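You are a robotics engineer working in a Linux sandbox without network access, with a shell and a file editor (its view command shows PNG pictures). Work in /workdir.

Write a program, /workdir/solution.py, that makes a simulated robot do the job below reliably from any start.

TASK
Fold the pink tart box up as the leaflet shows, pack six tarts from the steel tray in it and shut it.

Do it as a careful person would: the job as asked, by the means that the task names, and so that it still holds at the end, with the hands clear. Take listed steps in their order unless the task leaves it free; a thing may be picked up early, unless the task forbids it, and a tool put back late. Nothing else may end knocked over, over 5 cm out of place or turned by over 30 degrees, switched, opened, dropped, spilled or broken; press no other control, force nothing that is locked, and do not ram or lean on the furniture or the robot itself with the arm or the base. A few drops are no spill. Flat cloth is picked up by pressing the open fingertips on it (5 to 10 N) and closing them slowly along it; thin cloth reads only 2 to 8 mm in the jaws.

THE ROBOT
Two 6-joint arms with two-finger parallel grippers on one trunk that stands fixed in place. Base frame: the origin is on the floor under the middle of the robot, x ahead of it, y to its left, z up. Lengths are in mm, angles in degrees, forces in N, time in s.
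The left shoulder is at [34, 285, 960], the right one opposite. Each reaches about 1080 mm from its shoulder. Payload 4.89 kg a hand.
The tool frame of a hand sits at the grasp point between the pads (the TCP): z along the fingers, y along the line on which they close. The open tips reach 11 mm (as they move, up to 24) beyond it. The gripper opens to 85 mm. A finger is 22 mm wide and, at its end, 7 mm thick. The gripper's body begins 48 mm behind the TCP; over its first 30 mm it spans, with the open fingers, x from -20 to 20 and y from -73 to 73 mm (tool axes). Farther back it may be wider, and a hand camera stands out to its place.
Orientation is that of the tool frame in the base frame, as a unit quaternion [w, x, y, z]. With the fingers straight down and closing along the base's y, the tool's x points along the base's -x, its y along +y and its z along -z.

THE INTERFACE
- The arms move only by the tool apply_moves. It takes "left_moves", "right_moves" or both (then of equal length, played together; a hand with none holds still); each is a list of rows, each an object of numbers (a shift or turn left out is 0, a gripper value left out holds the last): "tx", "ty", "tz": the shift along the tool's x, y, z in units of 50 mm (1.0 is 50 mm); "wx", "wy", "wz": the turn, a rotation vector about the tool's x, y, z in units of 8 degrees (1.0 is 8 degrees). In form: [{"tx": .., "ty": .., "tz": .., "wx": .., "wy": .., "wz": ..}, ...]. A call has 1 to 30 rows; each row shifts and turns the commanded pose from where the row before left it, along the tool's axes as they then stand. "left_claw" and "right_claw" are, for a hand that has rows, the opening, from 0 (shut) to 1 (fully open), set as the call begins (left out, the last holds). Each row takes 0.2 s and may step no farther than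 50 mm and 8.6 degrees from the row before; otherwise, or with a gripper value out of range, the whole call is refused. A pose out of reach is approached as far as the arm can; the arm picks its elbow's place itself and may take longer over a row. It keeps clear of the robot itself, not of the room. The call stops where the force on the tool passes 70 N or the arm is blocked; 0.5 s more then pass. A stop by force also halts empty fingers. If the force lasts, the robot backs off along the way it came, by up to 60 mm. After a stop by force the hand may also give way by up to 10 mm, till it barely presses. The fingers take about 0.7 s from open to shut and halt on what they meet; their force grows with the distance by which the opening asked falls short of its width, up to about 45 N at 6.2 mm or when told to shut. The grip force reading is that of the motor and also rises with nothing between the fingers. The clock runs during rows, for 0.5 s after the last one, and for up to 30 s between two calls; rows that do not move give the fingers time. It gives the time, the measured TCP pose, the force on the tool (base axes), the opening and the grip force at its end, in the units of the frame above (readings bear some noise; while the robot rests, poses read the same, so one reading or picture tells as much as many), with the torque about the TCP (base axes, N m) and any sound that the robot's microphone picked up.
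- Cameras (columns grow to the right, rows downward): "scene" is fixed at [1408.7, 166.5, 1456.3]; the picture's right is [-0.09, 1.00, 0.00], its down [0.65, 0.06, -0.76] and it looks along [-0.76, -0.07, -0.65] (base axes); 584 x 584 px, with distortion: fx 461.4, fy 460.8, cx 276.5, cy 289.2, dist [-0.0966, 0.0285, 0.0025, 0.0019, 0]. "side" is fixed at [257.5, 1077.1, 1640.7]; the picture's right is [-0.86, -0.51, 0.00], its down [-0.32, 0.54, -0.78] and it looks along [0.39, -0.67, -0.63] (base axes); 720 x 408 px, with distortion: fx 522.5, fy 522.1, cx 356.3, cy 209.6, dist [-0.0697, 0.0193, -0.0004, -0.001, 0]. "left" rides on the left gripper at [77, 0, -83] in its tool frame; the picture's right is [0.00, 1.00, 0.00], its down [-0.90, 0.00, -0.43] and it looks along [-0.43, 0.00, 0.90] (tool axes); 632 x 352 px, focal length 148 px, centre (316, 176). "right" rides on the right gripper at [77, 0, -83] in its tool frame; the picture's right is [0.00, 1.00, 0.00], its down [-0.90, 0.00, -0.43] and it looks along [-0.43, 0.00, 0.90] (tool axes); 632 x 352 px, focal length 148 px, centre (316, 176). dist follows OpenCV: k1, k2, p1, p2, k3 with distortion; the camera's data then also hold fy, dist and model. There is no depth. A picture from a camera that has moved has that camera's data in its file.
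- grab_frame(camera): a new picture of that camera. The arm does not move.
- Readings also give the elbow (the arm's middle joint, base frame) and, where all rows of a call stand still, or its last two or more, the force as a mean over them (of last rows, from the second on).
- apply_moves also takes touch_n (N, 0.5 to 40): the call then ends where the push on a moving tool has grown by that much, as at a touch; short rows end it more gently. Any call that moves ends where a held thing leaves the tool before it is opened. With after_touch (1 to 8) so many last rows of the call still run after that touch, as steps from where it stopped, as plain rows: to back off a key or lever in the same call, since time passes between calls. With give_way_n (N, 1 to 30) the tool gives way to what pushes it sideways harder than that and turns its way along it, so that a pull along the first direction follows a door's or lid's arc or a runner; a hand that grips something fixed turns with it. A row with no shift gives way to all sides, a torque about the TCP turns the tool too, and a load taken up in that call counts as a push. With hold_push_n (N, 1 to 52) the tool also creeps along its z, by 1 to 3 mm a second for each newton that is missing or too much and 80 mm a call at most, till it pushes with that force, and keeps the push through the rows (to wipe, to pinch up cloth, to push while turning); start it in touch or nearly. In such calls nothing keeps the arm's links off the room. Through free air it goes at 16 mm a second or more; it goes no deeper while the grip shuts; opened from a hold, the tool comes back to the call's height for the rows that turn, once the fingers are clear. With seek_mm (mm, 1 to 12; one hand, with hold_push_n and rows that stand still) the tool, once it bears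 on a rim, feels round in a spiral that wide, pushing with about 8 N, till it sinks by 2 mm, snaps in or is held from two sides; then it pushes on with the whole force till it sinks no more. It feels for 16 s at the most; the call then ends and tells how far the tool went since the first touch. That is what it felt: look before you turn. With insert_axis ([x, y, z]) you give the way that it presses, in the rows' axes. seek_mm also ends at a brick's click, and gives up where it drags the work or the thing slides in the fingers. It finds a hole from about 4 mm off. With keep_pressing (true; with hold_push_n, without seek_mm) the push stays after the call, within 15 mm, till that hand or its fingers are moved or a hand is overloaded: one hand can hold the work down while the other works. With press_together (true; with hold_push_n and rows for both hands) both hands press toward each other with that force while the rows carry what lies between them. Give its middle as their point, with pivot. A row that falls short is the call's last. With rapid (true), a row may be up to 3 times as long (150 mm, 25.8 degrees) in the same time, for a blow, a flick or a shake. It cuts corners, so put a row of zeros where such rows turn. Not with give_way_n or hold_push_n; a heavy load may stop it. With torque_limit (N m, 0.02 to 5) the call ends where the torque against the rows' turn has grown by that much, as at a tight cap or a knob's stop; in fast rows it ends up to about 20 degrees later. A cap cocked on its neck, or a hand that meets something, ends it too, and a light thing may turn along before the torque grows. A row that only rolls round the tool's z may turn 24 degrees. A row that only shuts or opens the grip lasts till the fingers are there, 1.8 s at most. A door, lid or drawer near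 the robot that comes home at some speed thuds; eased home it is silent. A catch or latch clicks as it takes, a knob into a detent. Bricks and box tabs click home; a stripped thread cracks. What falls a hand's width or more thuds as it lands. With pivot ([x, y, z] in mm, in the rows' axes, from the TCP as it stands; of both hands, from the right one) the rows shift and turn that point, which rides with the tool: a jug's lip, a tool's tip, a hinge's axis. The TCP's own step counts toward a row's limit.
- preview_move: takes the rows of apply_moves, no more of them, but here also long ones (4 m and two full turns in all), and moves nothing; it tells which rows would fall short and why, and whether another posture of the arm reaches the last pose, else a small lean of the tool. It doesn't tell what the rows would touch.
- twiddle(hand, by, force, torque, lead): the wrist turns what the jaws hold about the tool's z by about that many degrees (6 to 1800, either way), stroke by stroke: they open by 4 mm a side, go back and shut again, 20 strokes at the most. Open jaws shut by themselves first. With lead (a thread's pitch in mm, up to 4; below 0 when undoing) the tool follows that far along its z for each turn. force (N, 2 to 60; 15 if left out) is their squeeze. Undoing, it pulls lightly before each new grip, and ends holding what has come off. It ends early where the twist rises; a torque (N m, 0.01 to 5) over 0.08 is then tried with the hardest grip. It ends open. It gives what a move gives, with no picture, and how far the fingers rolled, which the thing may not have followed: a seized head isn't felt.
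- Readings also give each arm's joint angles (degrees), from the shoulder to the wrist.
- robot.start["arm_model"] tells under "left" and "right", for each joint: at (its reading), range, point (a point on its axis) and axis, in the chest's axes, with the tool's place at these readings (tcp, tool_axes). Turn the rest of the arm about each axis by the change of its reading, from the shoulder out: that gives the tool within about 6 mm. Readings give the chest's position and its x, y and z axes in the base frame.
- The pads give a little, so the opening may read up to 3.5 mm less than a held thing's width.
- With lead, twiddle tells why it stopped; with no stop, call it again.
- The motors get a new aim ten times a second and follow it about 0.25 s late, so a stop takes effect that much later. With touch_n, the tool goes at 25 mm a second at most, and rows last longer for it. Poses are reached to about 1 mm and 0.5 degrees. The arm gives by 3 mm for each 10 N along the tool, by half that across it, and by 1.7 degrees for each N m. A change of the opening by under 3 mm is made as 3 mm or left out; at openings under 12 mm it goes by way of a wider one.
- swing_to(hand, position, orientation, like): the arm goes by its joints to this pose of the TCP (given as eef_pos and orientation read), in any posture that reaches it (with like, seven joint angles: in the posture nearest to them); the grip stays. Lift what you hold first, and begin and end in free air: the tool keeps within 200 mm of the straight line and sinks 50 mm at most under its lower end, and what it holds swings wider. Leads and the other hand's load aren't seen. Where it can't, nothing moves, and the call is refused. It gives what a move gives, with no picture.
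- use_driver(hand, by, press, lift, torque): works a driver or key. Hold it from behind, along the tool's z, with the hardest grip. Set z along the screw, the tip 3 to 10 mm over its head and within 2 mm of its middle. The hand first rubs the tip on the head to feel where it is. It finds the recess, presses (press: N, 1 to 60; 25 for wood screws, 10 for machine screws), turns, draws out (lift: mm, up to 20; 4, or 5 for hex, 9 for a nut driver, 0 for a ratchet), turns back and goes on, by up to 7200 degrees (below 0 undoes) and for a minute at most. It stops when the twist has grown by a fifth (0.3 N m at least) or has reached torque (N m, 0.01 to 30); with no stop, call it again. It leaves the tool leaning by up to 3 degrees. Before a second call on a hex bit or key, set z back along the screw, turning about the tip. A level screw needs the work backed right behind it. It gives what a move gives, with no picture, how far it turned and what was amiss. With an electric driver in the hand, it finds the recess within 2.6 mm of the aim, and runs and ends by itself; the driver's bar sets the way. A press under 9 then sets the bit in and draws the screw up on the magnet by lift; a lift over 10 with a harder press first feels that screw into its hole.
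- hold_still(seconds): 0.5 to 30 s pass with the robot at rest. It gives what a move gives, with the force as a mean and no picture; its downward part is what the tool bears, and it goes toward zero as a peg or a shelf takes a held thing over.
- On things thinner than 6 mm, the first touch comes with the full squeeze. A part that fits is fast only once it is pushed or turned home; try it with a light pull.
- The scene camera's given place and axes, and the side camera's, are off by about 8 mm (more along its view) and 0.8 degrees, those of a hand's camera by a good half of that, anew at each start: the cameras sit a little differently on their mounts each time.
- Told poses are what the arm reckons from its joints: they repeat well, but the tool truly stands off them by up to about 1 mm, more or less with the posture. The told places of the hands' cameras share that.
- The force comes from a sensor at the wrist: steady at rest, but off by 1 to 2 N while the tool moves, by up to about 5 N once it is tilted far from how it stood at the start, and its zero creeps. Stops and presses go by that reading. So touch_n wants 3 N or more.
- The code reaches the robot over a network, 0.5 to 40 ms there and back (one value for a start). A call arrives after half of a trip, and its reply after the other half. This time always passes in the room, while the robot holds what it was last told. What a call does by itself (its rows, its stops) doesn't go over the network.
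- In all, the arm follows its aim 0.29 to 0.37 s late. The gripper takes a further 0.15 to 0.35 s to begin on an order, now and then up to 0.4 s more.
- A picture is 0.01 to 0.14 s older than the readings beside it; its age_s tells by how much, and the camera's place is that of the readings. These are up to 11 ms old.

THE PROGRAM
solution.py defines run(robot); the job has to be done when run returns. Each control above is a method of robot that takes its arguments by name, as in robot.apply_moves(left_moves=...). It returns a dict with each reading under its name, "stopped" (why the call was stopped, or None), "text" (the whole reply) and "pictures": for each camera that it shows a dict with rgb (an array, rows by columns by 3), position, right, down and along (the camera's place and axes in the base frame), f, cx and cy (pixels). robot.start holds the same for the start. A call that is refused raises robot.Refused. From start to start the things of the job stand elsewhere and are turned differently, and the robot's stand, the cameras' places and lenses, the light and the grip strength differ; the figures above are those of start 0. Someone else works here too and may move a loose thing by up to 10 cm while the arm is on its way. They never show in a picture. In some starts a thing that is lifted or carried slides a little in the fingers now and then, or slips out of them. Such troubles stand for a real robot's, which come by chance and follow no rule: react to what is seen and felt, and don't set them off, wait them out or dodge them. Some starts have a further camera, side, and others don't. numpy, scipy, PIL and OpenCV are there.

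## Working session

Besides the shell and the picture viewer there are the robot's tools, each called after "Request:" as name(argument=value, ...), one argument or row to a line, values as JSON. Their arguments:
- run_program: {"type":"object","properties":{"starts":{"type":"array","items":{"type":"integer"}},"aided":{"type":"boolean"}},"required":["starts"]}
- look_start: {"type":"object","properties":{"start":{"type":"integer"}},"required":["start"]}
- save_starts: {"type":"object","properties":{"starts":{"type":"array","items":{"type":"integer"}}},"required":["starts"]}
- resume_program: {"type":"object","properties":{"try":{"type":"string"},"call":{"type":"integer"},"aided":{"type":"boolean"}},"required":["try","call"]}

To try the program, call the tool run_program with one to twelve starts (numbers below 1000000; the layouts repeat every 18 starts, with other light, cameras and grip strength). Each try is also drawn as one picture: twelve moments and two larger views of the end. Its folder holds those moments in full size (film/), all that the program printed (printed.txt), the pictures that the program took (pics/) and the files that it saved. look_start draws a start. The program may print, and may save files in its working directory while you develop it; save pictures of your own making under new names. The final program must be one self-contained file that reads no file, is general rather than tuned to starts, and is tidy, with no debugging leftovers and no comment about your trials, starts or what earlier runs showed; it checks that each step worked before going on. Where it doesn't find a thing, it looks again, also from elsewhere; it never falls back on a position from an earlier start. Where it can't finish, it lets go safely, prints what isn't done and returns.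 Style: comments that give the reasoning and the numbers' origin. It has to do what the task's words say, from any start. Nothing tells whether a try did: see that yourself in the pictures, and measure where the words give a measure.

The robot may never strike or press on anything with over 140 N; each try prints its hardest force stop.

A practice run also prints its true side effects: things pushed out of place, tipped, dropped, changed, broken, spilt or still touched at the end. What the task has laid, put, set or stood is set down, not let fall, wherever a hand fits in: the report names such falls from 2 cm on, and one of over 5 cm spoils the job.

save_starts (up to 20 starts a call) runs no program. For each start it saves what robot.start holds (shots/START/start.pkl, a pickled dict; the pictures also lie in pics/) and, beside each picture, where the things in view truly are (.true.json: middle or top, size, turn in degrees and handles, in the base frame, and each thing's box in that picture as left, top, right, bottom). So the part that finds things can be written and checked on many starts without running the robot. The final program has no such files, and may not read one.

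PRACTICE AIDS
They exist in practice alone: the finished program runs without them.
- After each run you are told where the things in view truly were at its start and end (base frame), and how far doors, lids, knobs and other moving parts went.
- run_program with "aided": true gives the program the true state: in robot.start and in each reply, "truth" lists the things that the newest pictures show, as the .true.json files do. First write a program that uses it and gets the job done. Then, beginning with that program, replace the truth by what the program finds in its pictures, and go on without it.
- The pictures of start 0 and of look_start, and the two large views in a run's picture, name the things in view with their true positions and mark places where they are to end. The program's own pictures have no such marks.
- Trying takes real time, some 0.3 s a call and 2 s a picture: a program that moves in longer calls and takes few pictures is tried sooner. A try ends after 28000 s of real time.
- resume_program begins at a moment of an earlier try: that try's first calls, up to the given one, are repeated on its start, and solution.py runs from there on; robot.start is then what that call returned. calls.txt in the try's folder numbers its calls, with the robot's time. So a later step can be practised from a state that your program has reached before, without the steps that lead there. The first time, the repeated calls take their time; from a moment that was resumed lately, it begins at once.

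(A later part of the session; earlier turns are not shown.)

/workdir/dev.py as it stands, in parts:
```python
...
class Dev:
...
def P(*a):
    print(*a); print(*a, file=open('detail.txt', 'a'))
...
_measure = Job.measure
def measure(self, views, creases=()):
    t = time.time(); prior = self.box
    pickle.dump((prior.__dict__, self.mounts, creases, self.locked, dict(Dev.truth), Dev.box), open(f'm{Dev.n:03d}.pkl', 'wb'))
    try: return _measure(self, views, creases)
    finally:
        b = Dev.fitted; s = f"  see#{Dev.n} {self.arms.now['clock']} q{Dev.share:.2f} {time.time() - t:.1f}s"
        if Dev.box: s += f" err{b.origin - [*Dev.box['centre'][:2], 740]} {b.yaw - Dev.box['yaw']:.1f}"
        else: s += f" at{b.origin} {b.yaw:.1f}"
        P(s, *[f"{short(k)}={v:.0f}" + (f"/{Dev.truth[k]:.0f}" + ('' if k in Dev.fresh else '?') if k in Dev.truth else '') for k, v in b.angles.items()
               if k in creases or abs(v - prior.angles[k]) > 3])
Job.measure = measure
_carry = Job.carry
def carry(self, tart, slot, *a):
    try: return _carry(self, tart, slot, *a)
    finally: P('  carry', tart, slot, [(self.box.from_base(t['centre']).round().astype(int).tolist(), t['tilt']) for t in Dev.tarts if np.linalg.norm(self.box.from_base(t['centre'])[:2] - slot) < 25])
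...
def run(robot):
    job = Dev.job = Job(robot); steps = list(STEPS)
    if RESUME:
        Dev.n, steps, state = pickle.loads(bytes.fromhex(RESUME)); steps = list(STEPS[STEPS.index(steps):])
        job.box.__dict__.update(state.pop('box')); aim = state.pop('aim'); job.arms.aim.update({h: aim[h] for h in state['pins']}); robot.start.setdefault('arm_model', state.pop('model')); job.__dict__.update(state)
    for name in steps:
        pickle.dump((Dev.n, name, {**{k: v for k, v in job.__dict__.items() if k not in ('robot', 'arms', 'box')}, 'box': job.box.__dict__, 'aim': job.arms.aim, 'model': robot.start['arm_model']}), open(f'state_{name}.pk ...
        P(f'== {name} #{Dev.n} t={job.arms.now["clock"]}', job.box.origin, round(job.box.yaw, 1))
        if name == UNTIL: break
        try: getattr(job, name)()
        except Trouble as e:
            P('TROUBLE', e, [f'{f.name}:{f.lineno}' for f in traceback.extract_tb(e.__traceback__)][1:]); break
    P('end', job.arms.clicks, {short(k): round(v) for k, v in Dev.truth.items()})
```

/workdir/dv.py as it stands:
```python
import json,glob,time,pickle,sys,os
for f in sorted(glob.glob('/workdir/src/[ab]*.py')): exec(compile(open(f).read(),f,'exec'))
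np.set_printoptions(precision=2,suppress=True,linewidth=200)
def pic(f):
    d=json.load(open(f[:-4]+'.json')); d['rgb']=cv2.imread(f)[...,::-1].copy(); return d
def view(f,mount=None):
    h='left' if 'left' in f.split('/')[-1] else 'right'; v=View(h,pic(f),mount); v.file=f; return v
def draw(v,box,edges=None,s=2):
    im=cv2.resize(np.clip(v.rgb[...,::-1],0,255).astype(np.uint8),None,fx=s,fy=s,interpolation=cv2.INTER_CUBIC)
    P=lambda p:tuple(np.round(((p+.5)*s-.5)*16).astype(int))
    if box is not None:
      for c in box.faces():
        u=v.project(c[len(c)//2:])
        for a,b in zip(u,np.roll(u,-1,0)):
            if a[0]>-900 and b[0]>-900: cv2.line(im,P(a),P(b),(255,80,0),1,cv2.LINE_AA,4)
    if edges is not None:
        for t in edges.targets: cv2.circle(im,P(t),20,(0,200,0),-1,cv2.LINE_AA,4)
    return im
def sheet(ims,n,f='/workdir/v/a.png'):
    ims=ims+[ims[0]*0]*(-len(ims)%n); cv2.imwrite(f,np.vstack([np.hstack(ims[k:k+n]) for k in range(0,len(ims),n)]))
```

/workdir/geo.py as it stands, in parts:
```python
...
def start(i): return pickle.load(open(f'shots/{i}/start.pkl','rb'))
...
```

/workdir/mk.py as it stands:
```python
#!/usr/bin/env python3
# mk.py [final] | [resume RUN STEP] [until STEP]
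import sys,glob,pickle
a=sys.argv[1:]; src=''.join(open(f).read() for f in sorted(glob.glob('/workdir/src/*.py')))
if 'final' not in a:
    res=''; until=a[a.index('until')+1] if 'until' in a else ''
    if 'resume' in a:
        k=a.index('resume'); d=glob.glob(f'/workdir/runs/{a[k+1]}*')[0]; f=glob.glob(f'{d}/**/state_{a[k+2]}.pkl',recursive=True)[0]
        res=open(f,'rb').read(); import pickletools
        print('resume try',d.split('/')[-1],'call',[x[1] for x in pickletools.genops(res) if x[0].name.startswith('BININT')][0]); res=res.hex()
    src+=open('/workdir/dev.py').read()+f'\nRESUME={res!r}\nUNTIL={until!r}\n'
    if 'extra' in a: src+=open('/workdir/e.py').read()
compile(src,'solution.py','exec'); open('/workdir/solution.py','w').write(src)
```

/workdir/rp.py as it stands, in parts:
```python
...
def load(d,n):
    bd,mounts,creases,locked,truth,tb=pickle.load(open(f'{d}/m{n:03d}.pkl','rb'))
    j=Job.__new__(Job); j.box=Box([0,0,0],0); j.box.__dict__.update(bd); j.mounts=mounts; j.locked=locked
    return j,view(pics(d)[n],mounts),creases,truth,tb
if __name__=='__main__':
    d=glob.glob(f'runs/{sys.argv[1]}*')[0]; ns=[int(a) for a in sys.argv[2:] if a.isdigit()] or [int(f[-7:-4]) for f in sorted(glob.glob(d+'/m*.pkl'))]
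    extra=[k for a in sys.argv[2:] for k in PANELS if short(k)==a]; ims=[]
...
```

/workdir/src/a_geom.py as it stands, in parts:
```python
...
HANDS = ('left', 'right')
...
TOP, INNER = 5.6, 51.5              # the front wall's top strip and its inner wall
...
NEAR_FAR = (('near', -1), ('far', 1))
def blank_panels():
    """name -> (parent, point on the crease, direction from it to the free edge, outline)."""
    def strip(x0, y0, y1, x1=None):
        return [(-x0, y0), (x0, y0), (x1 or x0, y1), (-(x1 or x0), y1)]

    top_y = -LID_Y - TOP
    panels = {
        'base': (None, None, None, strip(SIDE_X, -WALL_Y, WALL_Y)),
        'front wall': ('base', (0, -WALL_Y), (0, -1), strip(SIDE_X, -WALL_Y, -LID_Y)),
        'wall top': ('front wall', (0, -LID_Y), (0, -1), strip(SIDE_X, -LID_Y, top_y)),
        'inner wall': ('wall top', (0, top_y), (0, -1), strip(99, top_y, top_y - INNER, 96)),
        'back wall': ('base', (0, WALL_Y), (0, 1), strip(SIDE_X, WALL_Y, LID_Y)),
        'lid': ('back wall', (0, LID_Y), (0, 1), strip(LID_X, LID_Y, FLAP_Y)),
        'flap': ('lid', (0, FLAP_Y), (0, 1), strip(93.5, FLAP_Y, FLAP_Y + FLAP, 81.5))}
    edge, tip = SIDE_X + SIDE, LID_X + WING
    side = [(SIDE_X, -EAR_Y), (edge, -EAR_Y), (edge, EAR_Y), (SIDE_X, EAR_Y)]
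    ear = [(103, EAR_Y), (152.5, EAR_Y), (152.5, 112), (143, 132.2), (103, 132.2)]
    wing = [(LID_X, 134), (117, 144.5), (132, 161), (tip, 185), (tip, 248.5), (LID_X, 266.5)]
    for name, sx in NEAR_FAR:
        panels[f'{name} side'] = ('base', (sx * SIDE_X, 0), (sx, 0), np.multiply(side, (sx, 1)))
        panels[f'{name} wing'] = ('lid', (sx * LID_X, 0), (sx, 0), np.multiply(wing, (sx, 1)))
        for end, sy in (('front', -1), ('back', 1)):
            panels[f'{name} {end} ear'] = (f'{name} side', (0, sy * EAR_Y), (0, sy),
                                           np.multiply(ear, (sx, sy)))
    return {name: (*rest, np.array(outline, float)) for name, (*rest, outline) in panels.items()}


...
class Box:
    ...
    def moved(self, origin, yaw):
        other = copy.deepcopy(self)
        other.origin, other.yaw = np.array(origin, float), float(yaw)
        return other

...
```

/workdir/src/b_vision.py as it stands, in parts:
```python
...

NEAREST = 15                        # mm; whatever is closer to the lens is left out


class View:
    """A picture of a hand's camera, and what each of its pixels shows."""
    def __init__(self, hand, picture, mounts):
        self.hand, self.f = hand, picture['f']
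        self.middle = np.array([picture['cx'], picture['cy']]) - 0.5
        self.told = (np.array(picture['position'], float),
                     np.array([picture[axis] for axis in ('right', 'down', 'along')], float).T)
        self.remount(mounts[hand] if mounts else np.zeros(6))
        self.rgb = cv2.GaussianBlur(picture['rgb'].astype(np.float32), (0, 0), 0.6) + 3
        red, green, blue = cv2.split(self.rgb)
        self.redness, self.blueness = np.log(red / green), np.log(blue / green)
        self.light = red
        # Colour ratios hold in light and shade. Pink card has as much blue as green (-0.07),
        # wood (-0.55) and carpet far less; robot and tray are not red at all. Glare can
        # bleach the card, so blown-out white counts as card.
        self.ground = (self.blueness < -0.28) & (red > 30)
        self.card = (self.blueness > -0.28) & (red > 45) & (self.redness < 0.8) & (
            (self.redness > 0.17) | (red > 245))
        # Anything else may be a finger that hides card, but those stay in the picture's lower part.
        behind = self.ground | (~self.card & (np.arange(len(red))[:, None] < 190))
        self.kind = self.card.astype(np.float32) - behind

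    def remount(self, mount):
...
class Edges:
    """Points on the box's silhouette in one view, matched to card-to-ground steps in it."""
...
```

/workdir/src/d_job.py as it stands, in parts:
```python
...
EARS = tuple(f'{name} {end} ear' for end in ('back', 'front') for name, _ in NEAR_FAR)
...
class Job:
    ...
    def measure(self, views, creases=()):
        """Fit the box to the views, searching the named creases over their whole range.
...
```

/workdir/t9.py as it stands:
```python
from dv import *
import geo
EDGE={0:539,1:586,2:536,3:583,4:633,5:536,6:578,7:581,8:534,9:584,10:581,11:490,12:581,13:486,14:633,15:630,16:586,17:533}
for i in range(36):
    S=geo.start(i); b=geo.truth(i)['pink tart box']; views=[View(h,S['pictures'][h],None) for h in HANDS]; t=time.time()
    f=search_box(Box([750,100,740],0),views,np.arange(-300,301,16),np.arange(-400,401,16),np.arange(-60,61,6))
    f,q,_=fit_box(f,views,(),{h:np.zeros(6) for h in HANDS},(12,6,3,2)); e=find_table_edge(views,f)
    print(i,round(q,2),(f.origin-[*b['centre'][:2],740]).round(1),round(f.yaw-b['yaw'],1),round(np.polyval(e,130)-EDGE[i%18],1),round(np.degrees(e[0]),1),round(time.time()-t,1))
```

Request:
resume_program(
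  try="044_start5",
  call=59,
  aided=true,
)

```text
start 5: the program ran to its end; ended at 198 s after 36 calls; force stops 0; side effects: none; picture: runs/046_start5/film.png
truly, at the start (base frame, mm): pink tart box middle [710.0, 94.0, 741.0], turned -4.0 degrees; tart middle [726.0, -172.0, 754.0], turned -43.0 degrees; pink tart box inside top [710.0, 96.0, 742.0], turned -4.0 degrees; tart middle [807.0, -250.0, 754.0], turned 26.0 degrees; tart middle [649.0, -254.0, 754.0], turned -66.0 degrees; tart middle [804.0, -170.0, 754.0], turned 3.0 degrees; tart middle [647.0, -174.0, 754.0], turned -89.0 degrees; tart middle [728.0, -252.0, 754.0], turned -20.0 degrees; pink tart box left back ear middle [590.0, 204.0, 741.0], turned to 0.0 degrees (shut 90.0, open 0.0); pink tart box left side middle [583.0, 103.0, 741.0], turned to 0.0 degrees (shut 90.0, open 0.0); pink tart box back wall middle [717.0, 196.0, 741.0], turned to -0.0 degrees (shut 90.0, open 0.0); pink tart box left lid wing middle [607.0, 305.0, 741.0], turned to 0.0 degrees (shut 90.0, open 0.0); pink tart box lid middle [724.0, 293.0, 741.0], turned to 0.0 degrees (shut 90.0, open 0.0); pink tart box left front ear middle [576.0, 1.0, 741.0], turned to -0.0 degrees (shut 90.0, open 0.0); pink tart box front wall middle [703.0, -8.0, 741.0], turned to -0.0 degrees (shut 90.0, open 0.0); pink tart box lid flap middle [730.0, 386.0, 741.0], turned to 0.0 degrees (shut 90.0, open 0.0)
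truly, at the end (base frame, mm): pink tart box middle [606.0, 128.0, 741.0], turned -1.0 degrees; tart middle [726.0, -172.0, 754.0], turned -43.0 degrees; pink tart box inside top [606.0, 129.0, 743.0], turned -1.0 degrees; tart middle [807.0, -250.0, 754.0], turned 26.0 degrees; tart middle [649.0, -254.0, 754.0], turned -66.0 degrees; tart middle [804.0, -170.0, 754.0], turned 3.0 degrees; tart middle [647.0, -174.0, 754.0], turned -89.0 degrees; tart middle [728.0, -252.0, 754.0], turned -20.0 degrees; pink tart box left front ear middle [530.0, 56.0, 769.0], turned to 87.6 degrees (shut 90.0, open 0.0); pink tart box right front ear middle [678.0, 53.0, 770.0], turned to 89.4 degrees (shut 90.0, open 0.0); pink tart box front wall middle [603.0, 26.0, 741.0], turned to 0.0 degrees (shut 90.0, open 0.0); pink tart box left side middle [503.0, 130.0, 768.0], turned to 86.0 degrees (shut 90.0, open 0.0); pink tart box back wall middle [608.0, 230.0, 741.0], turned to -0.1 degrees (shut 90.0, open 0.0); pink tart box right side middle [709.0, 125.0, 768.0], turned to 85.6 degrees (shut 90.0, open 0.0); pink tart box lid middle [610.0, 327.0, 741.0], turned to 0.1 degrees (shut 90.0, open 0.0); pink tart box left back ear middle [533.0, 203.0, 769.0], turned to 88.7 degrees (shut 90.0, open 0.0)
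truly, parts that move: pink tart box left back ear turns from 90 (shut) to 0 (open) degrees: 0 at the start, -38.7 to 167.1 on the way, 88.7 at the end; pink tart box left side turns from 90 (shut) to 0 (open) degrees: 0 at the start, 0 to 89.6 on the way, 86 at the end; pink tart box back wall turns from 90 (shut) to 0 (open) degrees: -0 at the start, -0.1 to -0 on the way, -0.1 at the end; pink tart box left lid wing turns from 90 (shut) to 0 (open) degrees: 0 at the start, 0 to 0.1 on the way, 0.1 at the end; pink tart box lid turns from 90 (shut) to 0 (open) degrees: 0 at the start, 0 to 0.1 on the way, 0.1 at the end; pink tart box left front ear turns from 90 (shut) to 0 (open) degrees: -0 at the start, -37 to 166.1 on the way, 87.6 at the end; pink tart box front wall turns from 90 (shut) to 0 (open) degrees: -0 at the start, -0.1 to -0 on the way, 0 at the end; pink tart box lid flap turns from 90 (shut) to 0 (open) degrees: 0 at the start, 0 to 0 on the way, 0 at the end
== fold_ears #59 t=123.8 [604.5 126.4 739.4] -1.3
  see#73 152.4 q0.84 0.2s err[-1.2 -0.9 -0.6] -0.2 ns=87/86 nbe=72/89 fs=88/85 fbe=72/90?
  see#79 162.0 q0.78 0.0s err[-0.5 -1.6 -0.6] -0.3
  see#95 197.6 q0.65 0.9s err[ 0.1 -1.8 -0.6] -0.3 ns=87/86 nfe=70/88 fs=89/86 ffe=68/89
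TROUBLE the box is not to be seen ['fold_ears:828', 'inspect:598', 'measure:1065', 'measure:594']
end 0 {'fw': 0, 'wt': 1, 'fbe': 90, 'iw': 0, 'fs': 86, 'ns': 86, 'nfe': 88, 'ffe': 89, 'bw': 0, 'nbe': 89, 'nw': 0, 'lid': 0}
```

```bash
cd /workdir; cat > t11.py <<'E'
from rp import *
d=glob.glob(f'runs/{sys.argv[1]}*')[0]; ims=[]
for n in sys.argv[2:]:
    j,v,creases,truth,tb=load(d,int(n)); q=[]; F=j.fit; j.fit=lambda *a:(q.append(F(*a)),q[-1])[1]
    try: j.measure([v],creases)
    except Trouble: pass
    b=q[0][0]; S=Edges.steps; got=[]
    Edges.steps=lambda s,p,n,r:(got.append((p,n)),S(s,p,n,r))[1]; e=Edges(v,b,1); Edges.steps=S
    im=cv2.resize(((v.kind+1)*100).astype(np.uint8),None,fx=2.5,fy=2.5,interpolation=cv2.INTER_NEAREST)[...,None].repeat(3,2)
    for p,s in zip(got[0][0],e.sides):
        c=(0,200,0) if (s*(1,-1)>.7).all() else (0,0,255) if (abs(s)>.7).all() else (255,0,0)
        cv2.circle(im,tuple(((p+.5)*2.5).astype(int)),2,c,-1)
    ims.append(im[:720,400:1200])
sheet(ims,min(2,len(ims)))
E
python3 t11.py 045 79 95
```

```text
(no output)
```

View /workdir/v/a.png

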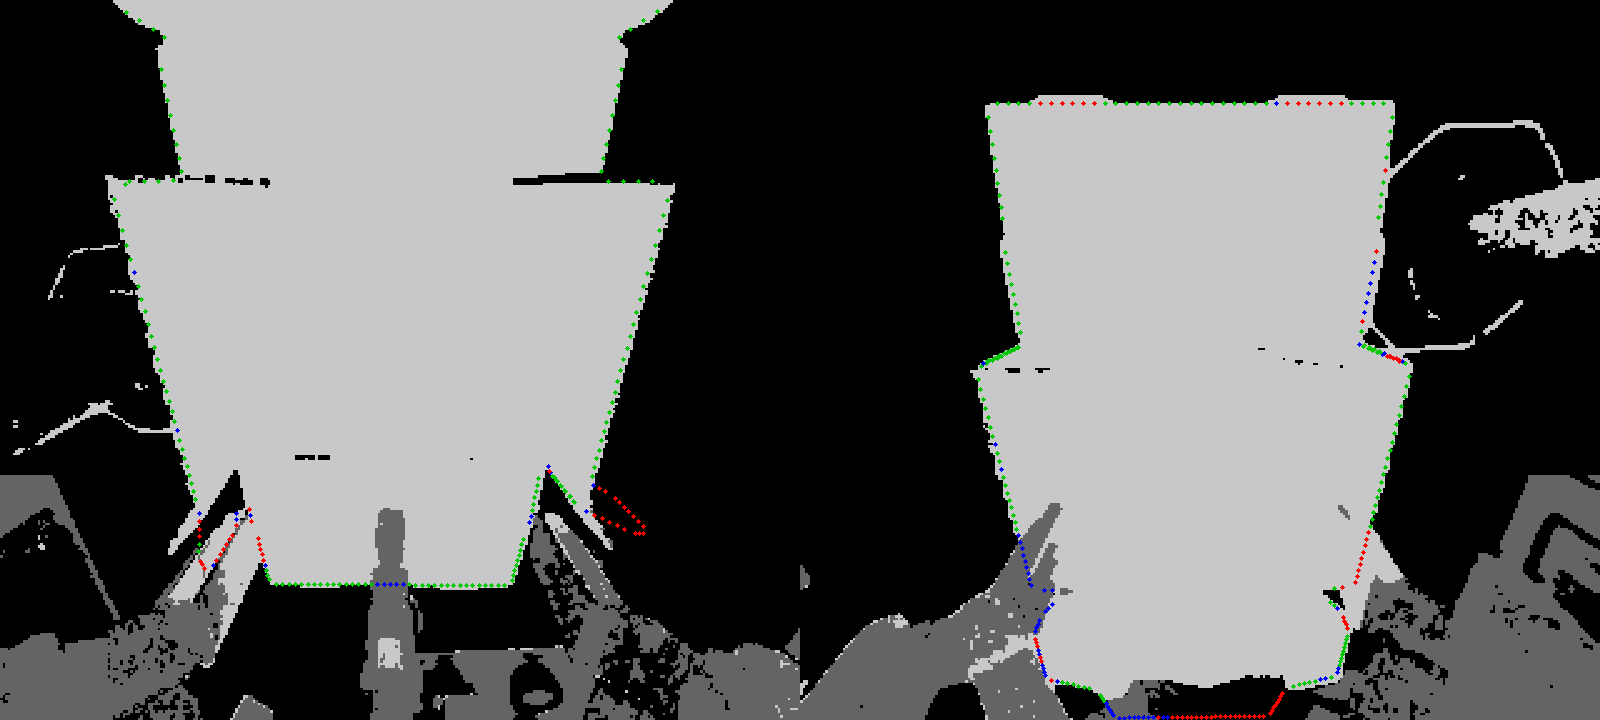

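```bash
cd /workdir; cat > t12.py <<'E'
from dv import *
import geo
acc=np.zeros((352,632)); n=0; lo=[]
for i in range(36):
    S=geo.start(i)
    for h in HANDS:
        r=S['pictures'][h]['rgb'].astype(float); acc+=(r.max(2)<75)&(r[...,0]<1.6*r[...,1]+6); n+=1
        v=View(h,S['pictures'][h],None); c=v.card&(v.light>45); lo.append((np.percentile(v.light,95),np.median(v.light[c])))
im=cv2.resize(cv2.applyColorMap((np.clip(acc/n*2,0,1)*255).astype(np.uint8),cv2.COLORMAP_JET),None,fx=2,fy=2,interpolation=cv2.INTER_NEAREST)
half=np.array([(0,264),(42,264),(52,246),(42,220),(46,191),(62,191),(88,228),(142,240),(222,352)]); P=np.r_[half*(1,1),half[::-1]*(-1,1)]+(316,0)
cv2.polylines(im,[(P*2).astype(np.int32)],True,(255,255,255),1); cv2.imwrite('v/a.png',im[330:]); print(np.min(lo,0),np.max(lo,0))
E
python3 t12.py
```

```text
[195.1  184.85] [257.94 257.17]
```

View /workdir/v/a.png

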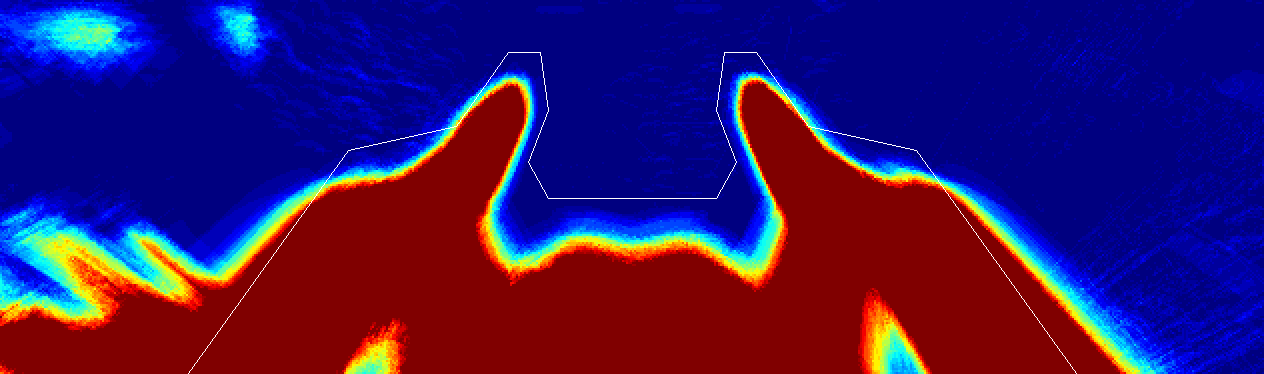

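```bash
cd /workdir; python3 - <<'E'
p='src/b_vision.py'; s=open(p).read()
s=s.replace("""NEAREST = 15                        # mm; whatever is closer to the lens is left out
""","""NEAREST = 15                        # mm; whatever is closer to the lens is left out
# The right half of the open gripper as its own camera sees it, in pixels from the middle column.
GRIPPER = np.array([(0, 268), (58, 268), (46, 222), (48, 196), (68, 196), (108, 240), (160, 246), (270, 352)])
""")
s=s.replace("""        self.card = (self.blueness > -0.28) & (red > 45) & (self.redness < 0.8) & (
            (self.redness > 0.17) | (red > 245))
        # Anything else may be a finger that hides card, but those stay in the picture's lower part.
        behind = self.ground | (~self.card & (np.arange(len(red))[:, None] < 190))
        self.kind = self.card.astype(np.float32) - behind
""","""        card = (self.blueness > -0.28) & (red > 0.33 * np.percentile(red, 95)) & (self.redness < 0.8) & (
            (self.redness > 0.17) | (red > 245))
        # 1 is card, -1 is not, 0 may be hidden card: both hands stay in the picture's lower part.
        self.kind = card.astype(np.float32) - (self.ground | (~card & (np.arange(len(red))[:, None] < 190)))
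        cv2.fillPoly(self.kind, [np.r_[GRIPPER, GRIPPER[::-1] * (-1, 1)] + (red.shape[1] // 2, 0)], 0)
""")
open(p,'w').write(s)
p='src/a_geom.py'; s=open(p).read()
s=s.replace("""    for name, sx in NEAR_FAR:
        panels[f'{name} side']""","""    tab = np.add([(38, 0), (76, 0), (74, -3), (40, -3)], (0, top_y - INNER))
    for name, sx in NEAR_FAR:
        panels[f'{name} tab'] = ('inner wall', (0, top_y - INNER), (0, -1), np.multiply(tab, (sx, 1)))
        panels[f'{name} side']""")
open(p,'w').write(s)
E
sed -i 's/f,q,_=fit_box/f,q=fit_box/' t9.py; python3 rp.py 046; python3 rp.py 044 37 48 59; python3 t9.py | awk '{printf "%s ",$2}'; python3 mk.py resume 044 fold_ears
```

```text
0.96 0.98 0.98 0.97 0.98 0.98 0.98 0.97 0.98 0.92 0.97 0.97 0.98 0.98 0.98 0.97 0.93 0.98 0.98 0.98 0.98 0.97 0.98 0.98 0.98 0.95 0.98 0.97 0.95 0.98 0.97 0.98 0.98 0.97 0.98 0.91 resume try 044_start5 call 59Traceback (most recent call last):
  File "/workdir/rp.py", line 19, in <module>
    try: j.measure([v],creases)
         ~~~~~~~~~^^^^^^^^^^^^^
  File "/workdir/src/d_job.py", line 94, in measure
    box = max((box.folded({name: angle}) for angle in angles),
              key=lambda box: sum(view.agreement(box) for view in views))
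  File "/workdir/src/d_job.py", line 95, in <lambda>
    key=lambda box: sum(view.agreement(box) for view in views))
                    ~~~^^^^^^^^^^^^^^^^^^^^^^^^^^^^^^^^^^^^^^^
  File "/workdir/src/d_job.py", line 95, in <genexpr>
    key=lambda box: sum(view.agreement(box) for view in views))
                        ~~~~~~~~~~~~~~^^^^^
  File "/workdir/src/b_vision.py", line 71, in agreement
    return float((self.silhouette(box) * self.kind).sum())
                  ~~~~~~~~~~~~~~~^^^^^
  File "/workdir/src/b_vision.py", line 58, in silhouette
    for corners in box.faces():
                   ~~~~~~~~~^^
  File "/workdir/src/a_geom.py", line 144, in faces
    for turn, shift, (*_, outline) in zip(*self.frames(), PANELS.values())]
                                           ~~~~~~~~~~~^^
  File "/workdir/src/a_geom.py", line 132, in frames
    fold, pivot = rot([out[1], -out[0], 0], self.angles[name]), np.r_[crease, CARD / 2]
                                            ~~~~~~~~~~~^^^^^^
KeyError: 'near tab'
Traceback (most recent call last):
  File "/workdir/rp.py", line 19, in <module>
    try: j.measure([v],creases)
         ~~~~~~~~~^^^^^^^^^^^^^
  File "/workdir/src/d_job.py", line 96, in measure
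    box, share = self.fit(box, views, sorted(bent | set(creases)))
                 ~~~~~~~~^^^^^^^^^^^^^^^^^^^^^^^^^^^^^^^^^^^^^^^^^
  File "/workdir/rp.py", line 18, in <lambda>
    j.fit=lambda *a:(q.append(F(*a)),q[-1])[1]
                              ~^^^^
  File "/workdir/src/d_job.py", line 74, in fit
    return fit_box(box, views, creases)
  File "/workdir/src/b_vision.py", line 159, in fit_box
    edges = [Edges(view, unpack(values), reach) for view in views]
             ~~~~~^^^^^^^^^^^^^^^^^^^^^^^^^^^^^
  File "/workdir/src/b_vision.py", line 79, in __init__
    turns, _ = box.frames()
               ~~~~~~~~~~^^
  File "/workdir/src/a_geom.py", line 132, in frames
    fold, pivot = rot([out[1], -out[0], 0], self.angles[name]), np.r_[crease, CARD / 2]
                                            ~~~~~~~~~~~^^^^^^
KeyError: 'near tab'
```

```bash
cd /workdir; python3 - <<'E'
s=open('rp.py').read()
s=s.replace("j.box.__dict__.update(bd);","bd['angles']={**j.box.angles,**bd['angles']}; j.box.__dict__.update(bd);")
open('rp.py','w').write(s)
s=open('dev.py').read()
s=s.replace("job.box.__dict__.update(state.pop('box'));","bd = state.pop('box'); bd['angles'] = {**job.box.angles, **bd['angles']}; job.box.__dict__.update(bd);")
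s=s.replace("""    try: return _measure(self, views, creases)
    finally:""","""    try: return _measure(self, views, creases)
    except Trouble:
        if not (CHEAT and Dev.box): raise
        P('  CHEAT pose'); self.box = prior.moved([*Dev.box['centre'][:2], prior.origin[2]], Dev.box['yaw']); return 0
    finally:""")
s=s.replace("""               if k in creases or abs(v - prior.angles[k]) > 3])
""","""               if k in creases or abs(v - prior.angles[k]) > 3])
        for k in creases if CHEAT else ():
            true = Dev.truth.get(k, 0) + (Dev.truth.get('inner wall', 0) if k == 'wall top' else 0)
            if abs(self.box.angles[k] - true) > (30 if k in EARS else 8): P('  CHEAT', k); self.box.angles[k] = true
""")
open('dev.py','w').write(s)
s=open('mk.py').read()
s=s.replace("UNTIL={until!r}\\n'","UNTIL={until!r}\\nCHEAT={\"cheat\" in a}\\n'")
open('mk.py','w').write(s)
E
python3 rp.py 046; python3 rp.py 044 37 48 59; python3 mk.py resume 044 fold_ears cheat
```

```text
73 q0.91 [-1.  -1.2] -0.2 ns=87/86 nfe=-13/-37 nbe=72/89 fs=88/85 ffe=-62/-37 fbe=72/90
79 q0.83 [-0.5 -1.5] -0.3 ns=88/85 nfe=-13/-37 nbe=90/89 fs=88/85 ffe=-62/-37 fbe=90/90
95 q0.83 [ 0.1 -1.3] -0.3 ns=87/86 nfe=69/88 nbe=90/89 fs=90/86 ffe=67/89 fbe=90/90
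37 q0.95 [-1.2 -1.5] 0.3
48 q0.95 [-1.2 -1.3] 0.2 ns=88/85 nfe=-0/-37 nbe=-38/-39
59 q0.95 [-1.4 -1.7] -0.2 ns=88/85 nfe=-13/-37 nbe=-38/-39 fs=88/84 ffe=59/-37 fbe=-38/-38
resume try 044_start5 call 59
```

Request:
resume_program(
  try="044_start5",
  call=59,
  aided=true,
)

```text
start 5: the program ran to its end; ended at 561 s after 213 calls; force stops 0; side effects: none; picture: runs/047_start5/film.png
truly, at the start (base frame, mm): pink tart box middle [710.0, 94.0, 741.0], turned -4.0 degrees; tart middle [726.0, -172.0, 754.0], turned -43.0 degrees; pink tart box inside top [710.0, 96.0, 742.0], turned -4.0 degrees; tart middle [807.0, -250.0, 754.0], turned 26.0 degrees; tart middle [649.0, -254.0, 754.0], turned -66.0 degrees; tart middle [804.0, -170.0, 754.0], turned 3.0 degrees; tart middle [647.0, -174.0, 754.0], turned -89.0 degrees; tart middle [728.0, -252.0, 754.0], turned -20.0 degrees; pink tart box left back ear middle [590.0, 204.0, 741.0], turned to 0.0 degrees (shut 90.0, open 0.0); pink tart box left side middle [583.0, 103.0, 741.0], turned to 0.0 degrees (shut 90.0, open 0.0); pink tart box back wall middle [717.0, 196.0, 741.0], turned to -0.0 degrees (shut 90.0, open 0.0); pink tart box left lid wing middle [607.0, 305.0, 741.0], turned to 0.0 degrees (shut 90.0, open 0.0); pink tart box lid middle [724.0, 293.0, 741.0], turned to 0.0 degrees (shut 90.0, open 0.0); pink tart box left front ear middle [576.0, 1.0, 741.0], turned to -0.0 degrees (shut 90.0, open 0.0); pink tart box front wall middle [703.0, -8.0, 741.0], turned to -0.0 degrees (shut 90.0, open 0.0); pink tart box lid flap middle [730.0, 386.0, 741.0], turned to 0.0 degrees (shut 90.0, open 0.0)
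truly, at the end (base frame, mm): pink tart box middle [646.0, 58.0, 741.0], turned 0.0 degrees; tart middle [702.0, 91.0, 753.0], turned 4.0 degrees; pink tart box inside top [646.0, 59.0, 742.0], turned 0.0 degrees; tart middle [646.0, 90.0, 753.0], turned 26.0 degrees; tart middle [703.0, 38.0, 753.0], turned -42.0 degrees; tart middle [646.0, 36.0, 753.0], turned -19.0 degrees; tart middle [589.0, 90.0, 753.0], turned -89.0 degrees; tart middle [591.0, 36.0, 753.0], turned -65.0 degrees; pink tart box wall top middle [646.0, -15.0, 794.0], turned to 86.3 degrees (shut 90.0, open 0.0); pink tart box lid flap middle [646.0, -8.0, 772.0], turned to 87.7 degrees (shut 90.0, open 0.0); pink tart box front wall middle [646.0, -18.0, 768.0], turned to 89.5 degrees (shut 90.0, open 0.0); pink tart box inner wall middle [646.0, -12.0, 768.0], turned to 92.9 degrees (shut 90.0, open 0.0); pink tart box lid middle [646.0, 64.0, 794.0], turned to 92.0 degrees (shut 90.0, open 0.0); pink tart box right front ear middle [717.0, -15.0, 767.0], turned to 89.6 degrees (shut 90.0, open 0.0); pink tart box left front ear middle [574.0, -15.0, 767.0], turned to 89.6 degrees (shut 90.0, open 0.0); pink tart box right lid wing middle [742.0, 61.0, 774.0], turned to 94.1 degrees (shut 90.0, open 0.0)
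truly, parts that move: pink tart box left back ear turns from 90 (shut) to 0 (open) degrees: 0 at the start, -38.7 to 167.1 on the way, 90 at the end; pink tart box left side turns from 90 (shut) to 0 (open) degrees: 0 at the start, 0 to 90.6 on the way, 90.5 at the end; pink tart box back wall turns from 90 (shut) to 0 (open) degrees: -0 at the start, -0.1 to 90.5 on the way, 87.6 at the end; pink tart box left lid wing turns from 90 (shut) to 0 (open) degrees: 0 at the start, -1.6 to 172 on the way, 93.8 at the end; pink tart box lid turns from 90 (shut) to 0 (open) degrees: 0 at the start, -0.2 to 92.1 on the way, 92 at the end; pink tart box left front ear turns from 90 (shut) to 0 (open) degrees: -0 at the start, -37 to 166.4 on the way, 89.6 at the end; pink tart box front wall turns from 90 (shut) to 0 (open) degrees: -0 at the start, -0.1 to 90 on the way, 89.5 at the end; pink tart box lid flap turns from 90 (shut) to 0 (open) degrees: 0 at the start, 0 to 137.4 on the way, 87.7 at the end
== fold_ears #59 t=123.8 [604.5 126.4 739.4] -1.3
  see#73 152.4 q0.91 0.3s err[-1.  -1.2 -0.6] -0.2 ns=87/86 nbe=72/89 fs=88/85 fbe=72/90?
  see#79 162.0 q0.83 0.1s err[-1.  -1.7 -0.6] -0.3
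  see#95 198.3 q0.83 0.3s err[ 0.1 -1.5 -0.6] -0.2 ns=87/86 nfe=69/90 fs=89/86 ffe=67/90
== crease_wall_top #95 t=198.3 [606.1 126.5 739.4] -1.2
  see#102 214.8 q0.96 0.1s err[-0.4 -1.4 -0.6] -0.0
  see#108 230.9 q0.85 0.0s err[-1.2  0.5 -0.6] 0.2
  see#114 251.4 q0.82 0.1s err[-0.3  7.8 -0.6] -0.0 wt=59/67
  CHEAT wall top
== roll_front_wall #115 t=253.0 [604.7 138.8 739.4] -0.0
  see#120 261.5 q0.90 0.1s err[-1.  -3.1 -0.6] 0.3 wt=73/67?
!! #131 290.9 roll_front_wall:898 r[  0 -74  69]F[-0  1  0]w30 wt=85 iw=94 |  heard: click, click 
  see#136 300.0 q0.90 0.2s err[-0.4 -6.9 -0.6] -0.3 fw=108/90 ns=90/91 fs=89/91
  CHEAT front wall
== crease_lid #137 t=301.7 [606.6 123.1 739.4] -0.3
  see#143 319.1 q0.90 0.1s err[-0.3 -1.2 -0.6] -0.4
  see#153 342.8 q0.89 0.1s err[-0.7 -1.4 -0.6] -0.1 nw=98/94
  see#163 366.6 q0.89 0.1s err[-1.4 -1.7 -0.6] 0.5 fw=97/94
  see#173 385.3 q0.88 0.1s err[-1.9 -0.4 -0.6] 0.3 flap=70/71
== raise_lid #174 t=386.9 [606.1 129.6 739.4] -0.7
== pack #183 t=418.0 [644.6  60.  739.4] 0.2
  see#185 422.4 q0.91 0.2s err[ 0.  -1.2 -0.6] 0.3 fw=86/90 bw=37/-0? lid=12/0?
  CHEAT back wall
  CHEAT lid
!! #192 434.1 carry:976 r[ 159 -231    9]F[1 0 1]w46 STOP  |  stopped in row 4 (right hand): the held thing left the tool;
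!! #193 435.4 carry:976 r[ 159 -229    8]F[0 0 0]w44 STOP  |  stopped in row 1 (right hand): the held thing left the tool;
  carry [ 806.8 -169.2  759.9] (57, 33) [([57, 34, 14], 0)]
  carry [ 808.8 -251.2  759.9] (1, 33) [([1, 33, 14], 0)]
  carry [ 725.8 -172.2  759.9] (57, -21) [([58, -20, 14], 0)]
!! #227 483.9 carry:976 r[  81 -311    8]F[1 0 1]w44 STOP  |  stopped in row 4 (right hand): the held thing left the tool;
  carry [ 728.8 -252.2  759.9] (1, -21) [([0, -22, 14], 0)]
  carry [ 645.8 -174.2  759.9] (-55, 33) [([-57, 33, 14], 0)]
  carry [ 648.8 -254.2  759.9] (-55, -21) [([-54, -21, 14], 0)]
== shut #256 t=525.0 [646.   58.8 739.4] 0.3
  see#258 527.5 q0.91 0.1s err[-0.1 -1.4 -0.6] 0.2 bw=36/34?
  see#272 560.5 q0.95 0.1s err[-0.5 -2.4 -0.6] 0.1 bw=86/88?
end 2 {'fw': 94, 'wt': 86, 'fbe': 90, 'iw': 93, 'fs': 91, 'ns': 90, 'nfe': 90, 'ffe': 90, 'bw': 88, 'nbe': 90, 'nw': 94, 'lid': 92, 'flap': 88}
```

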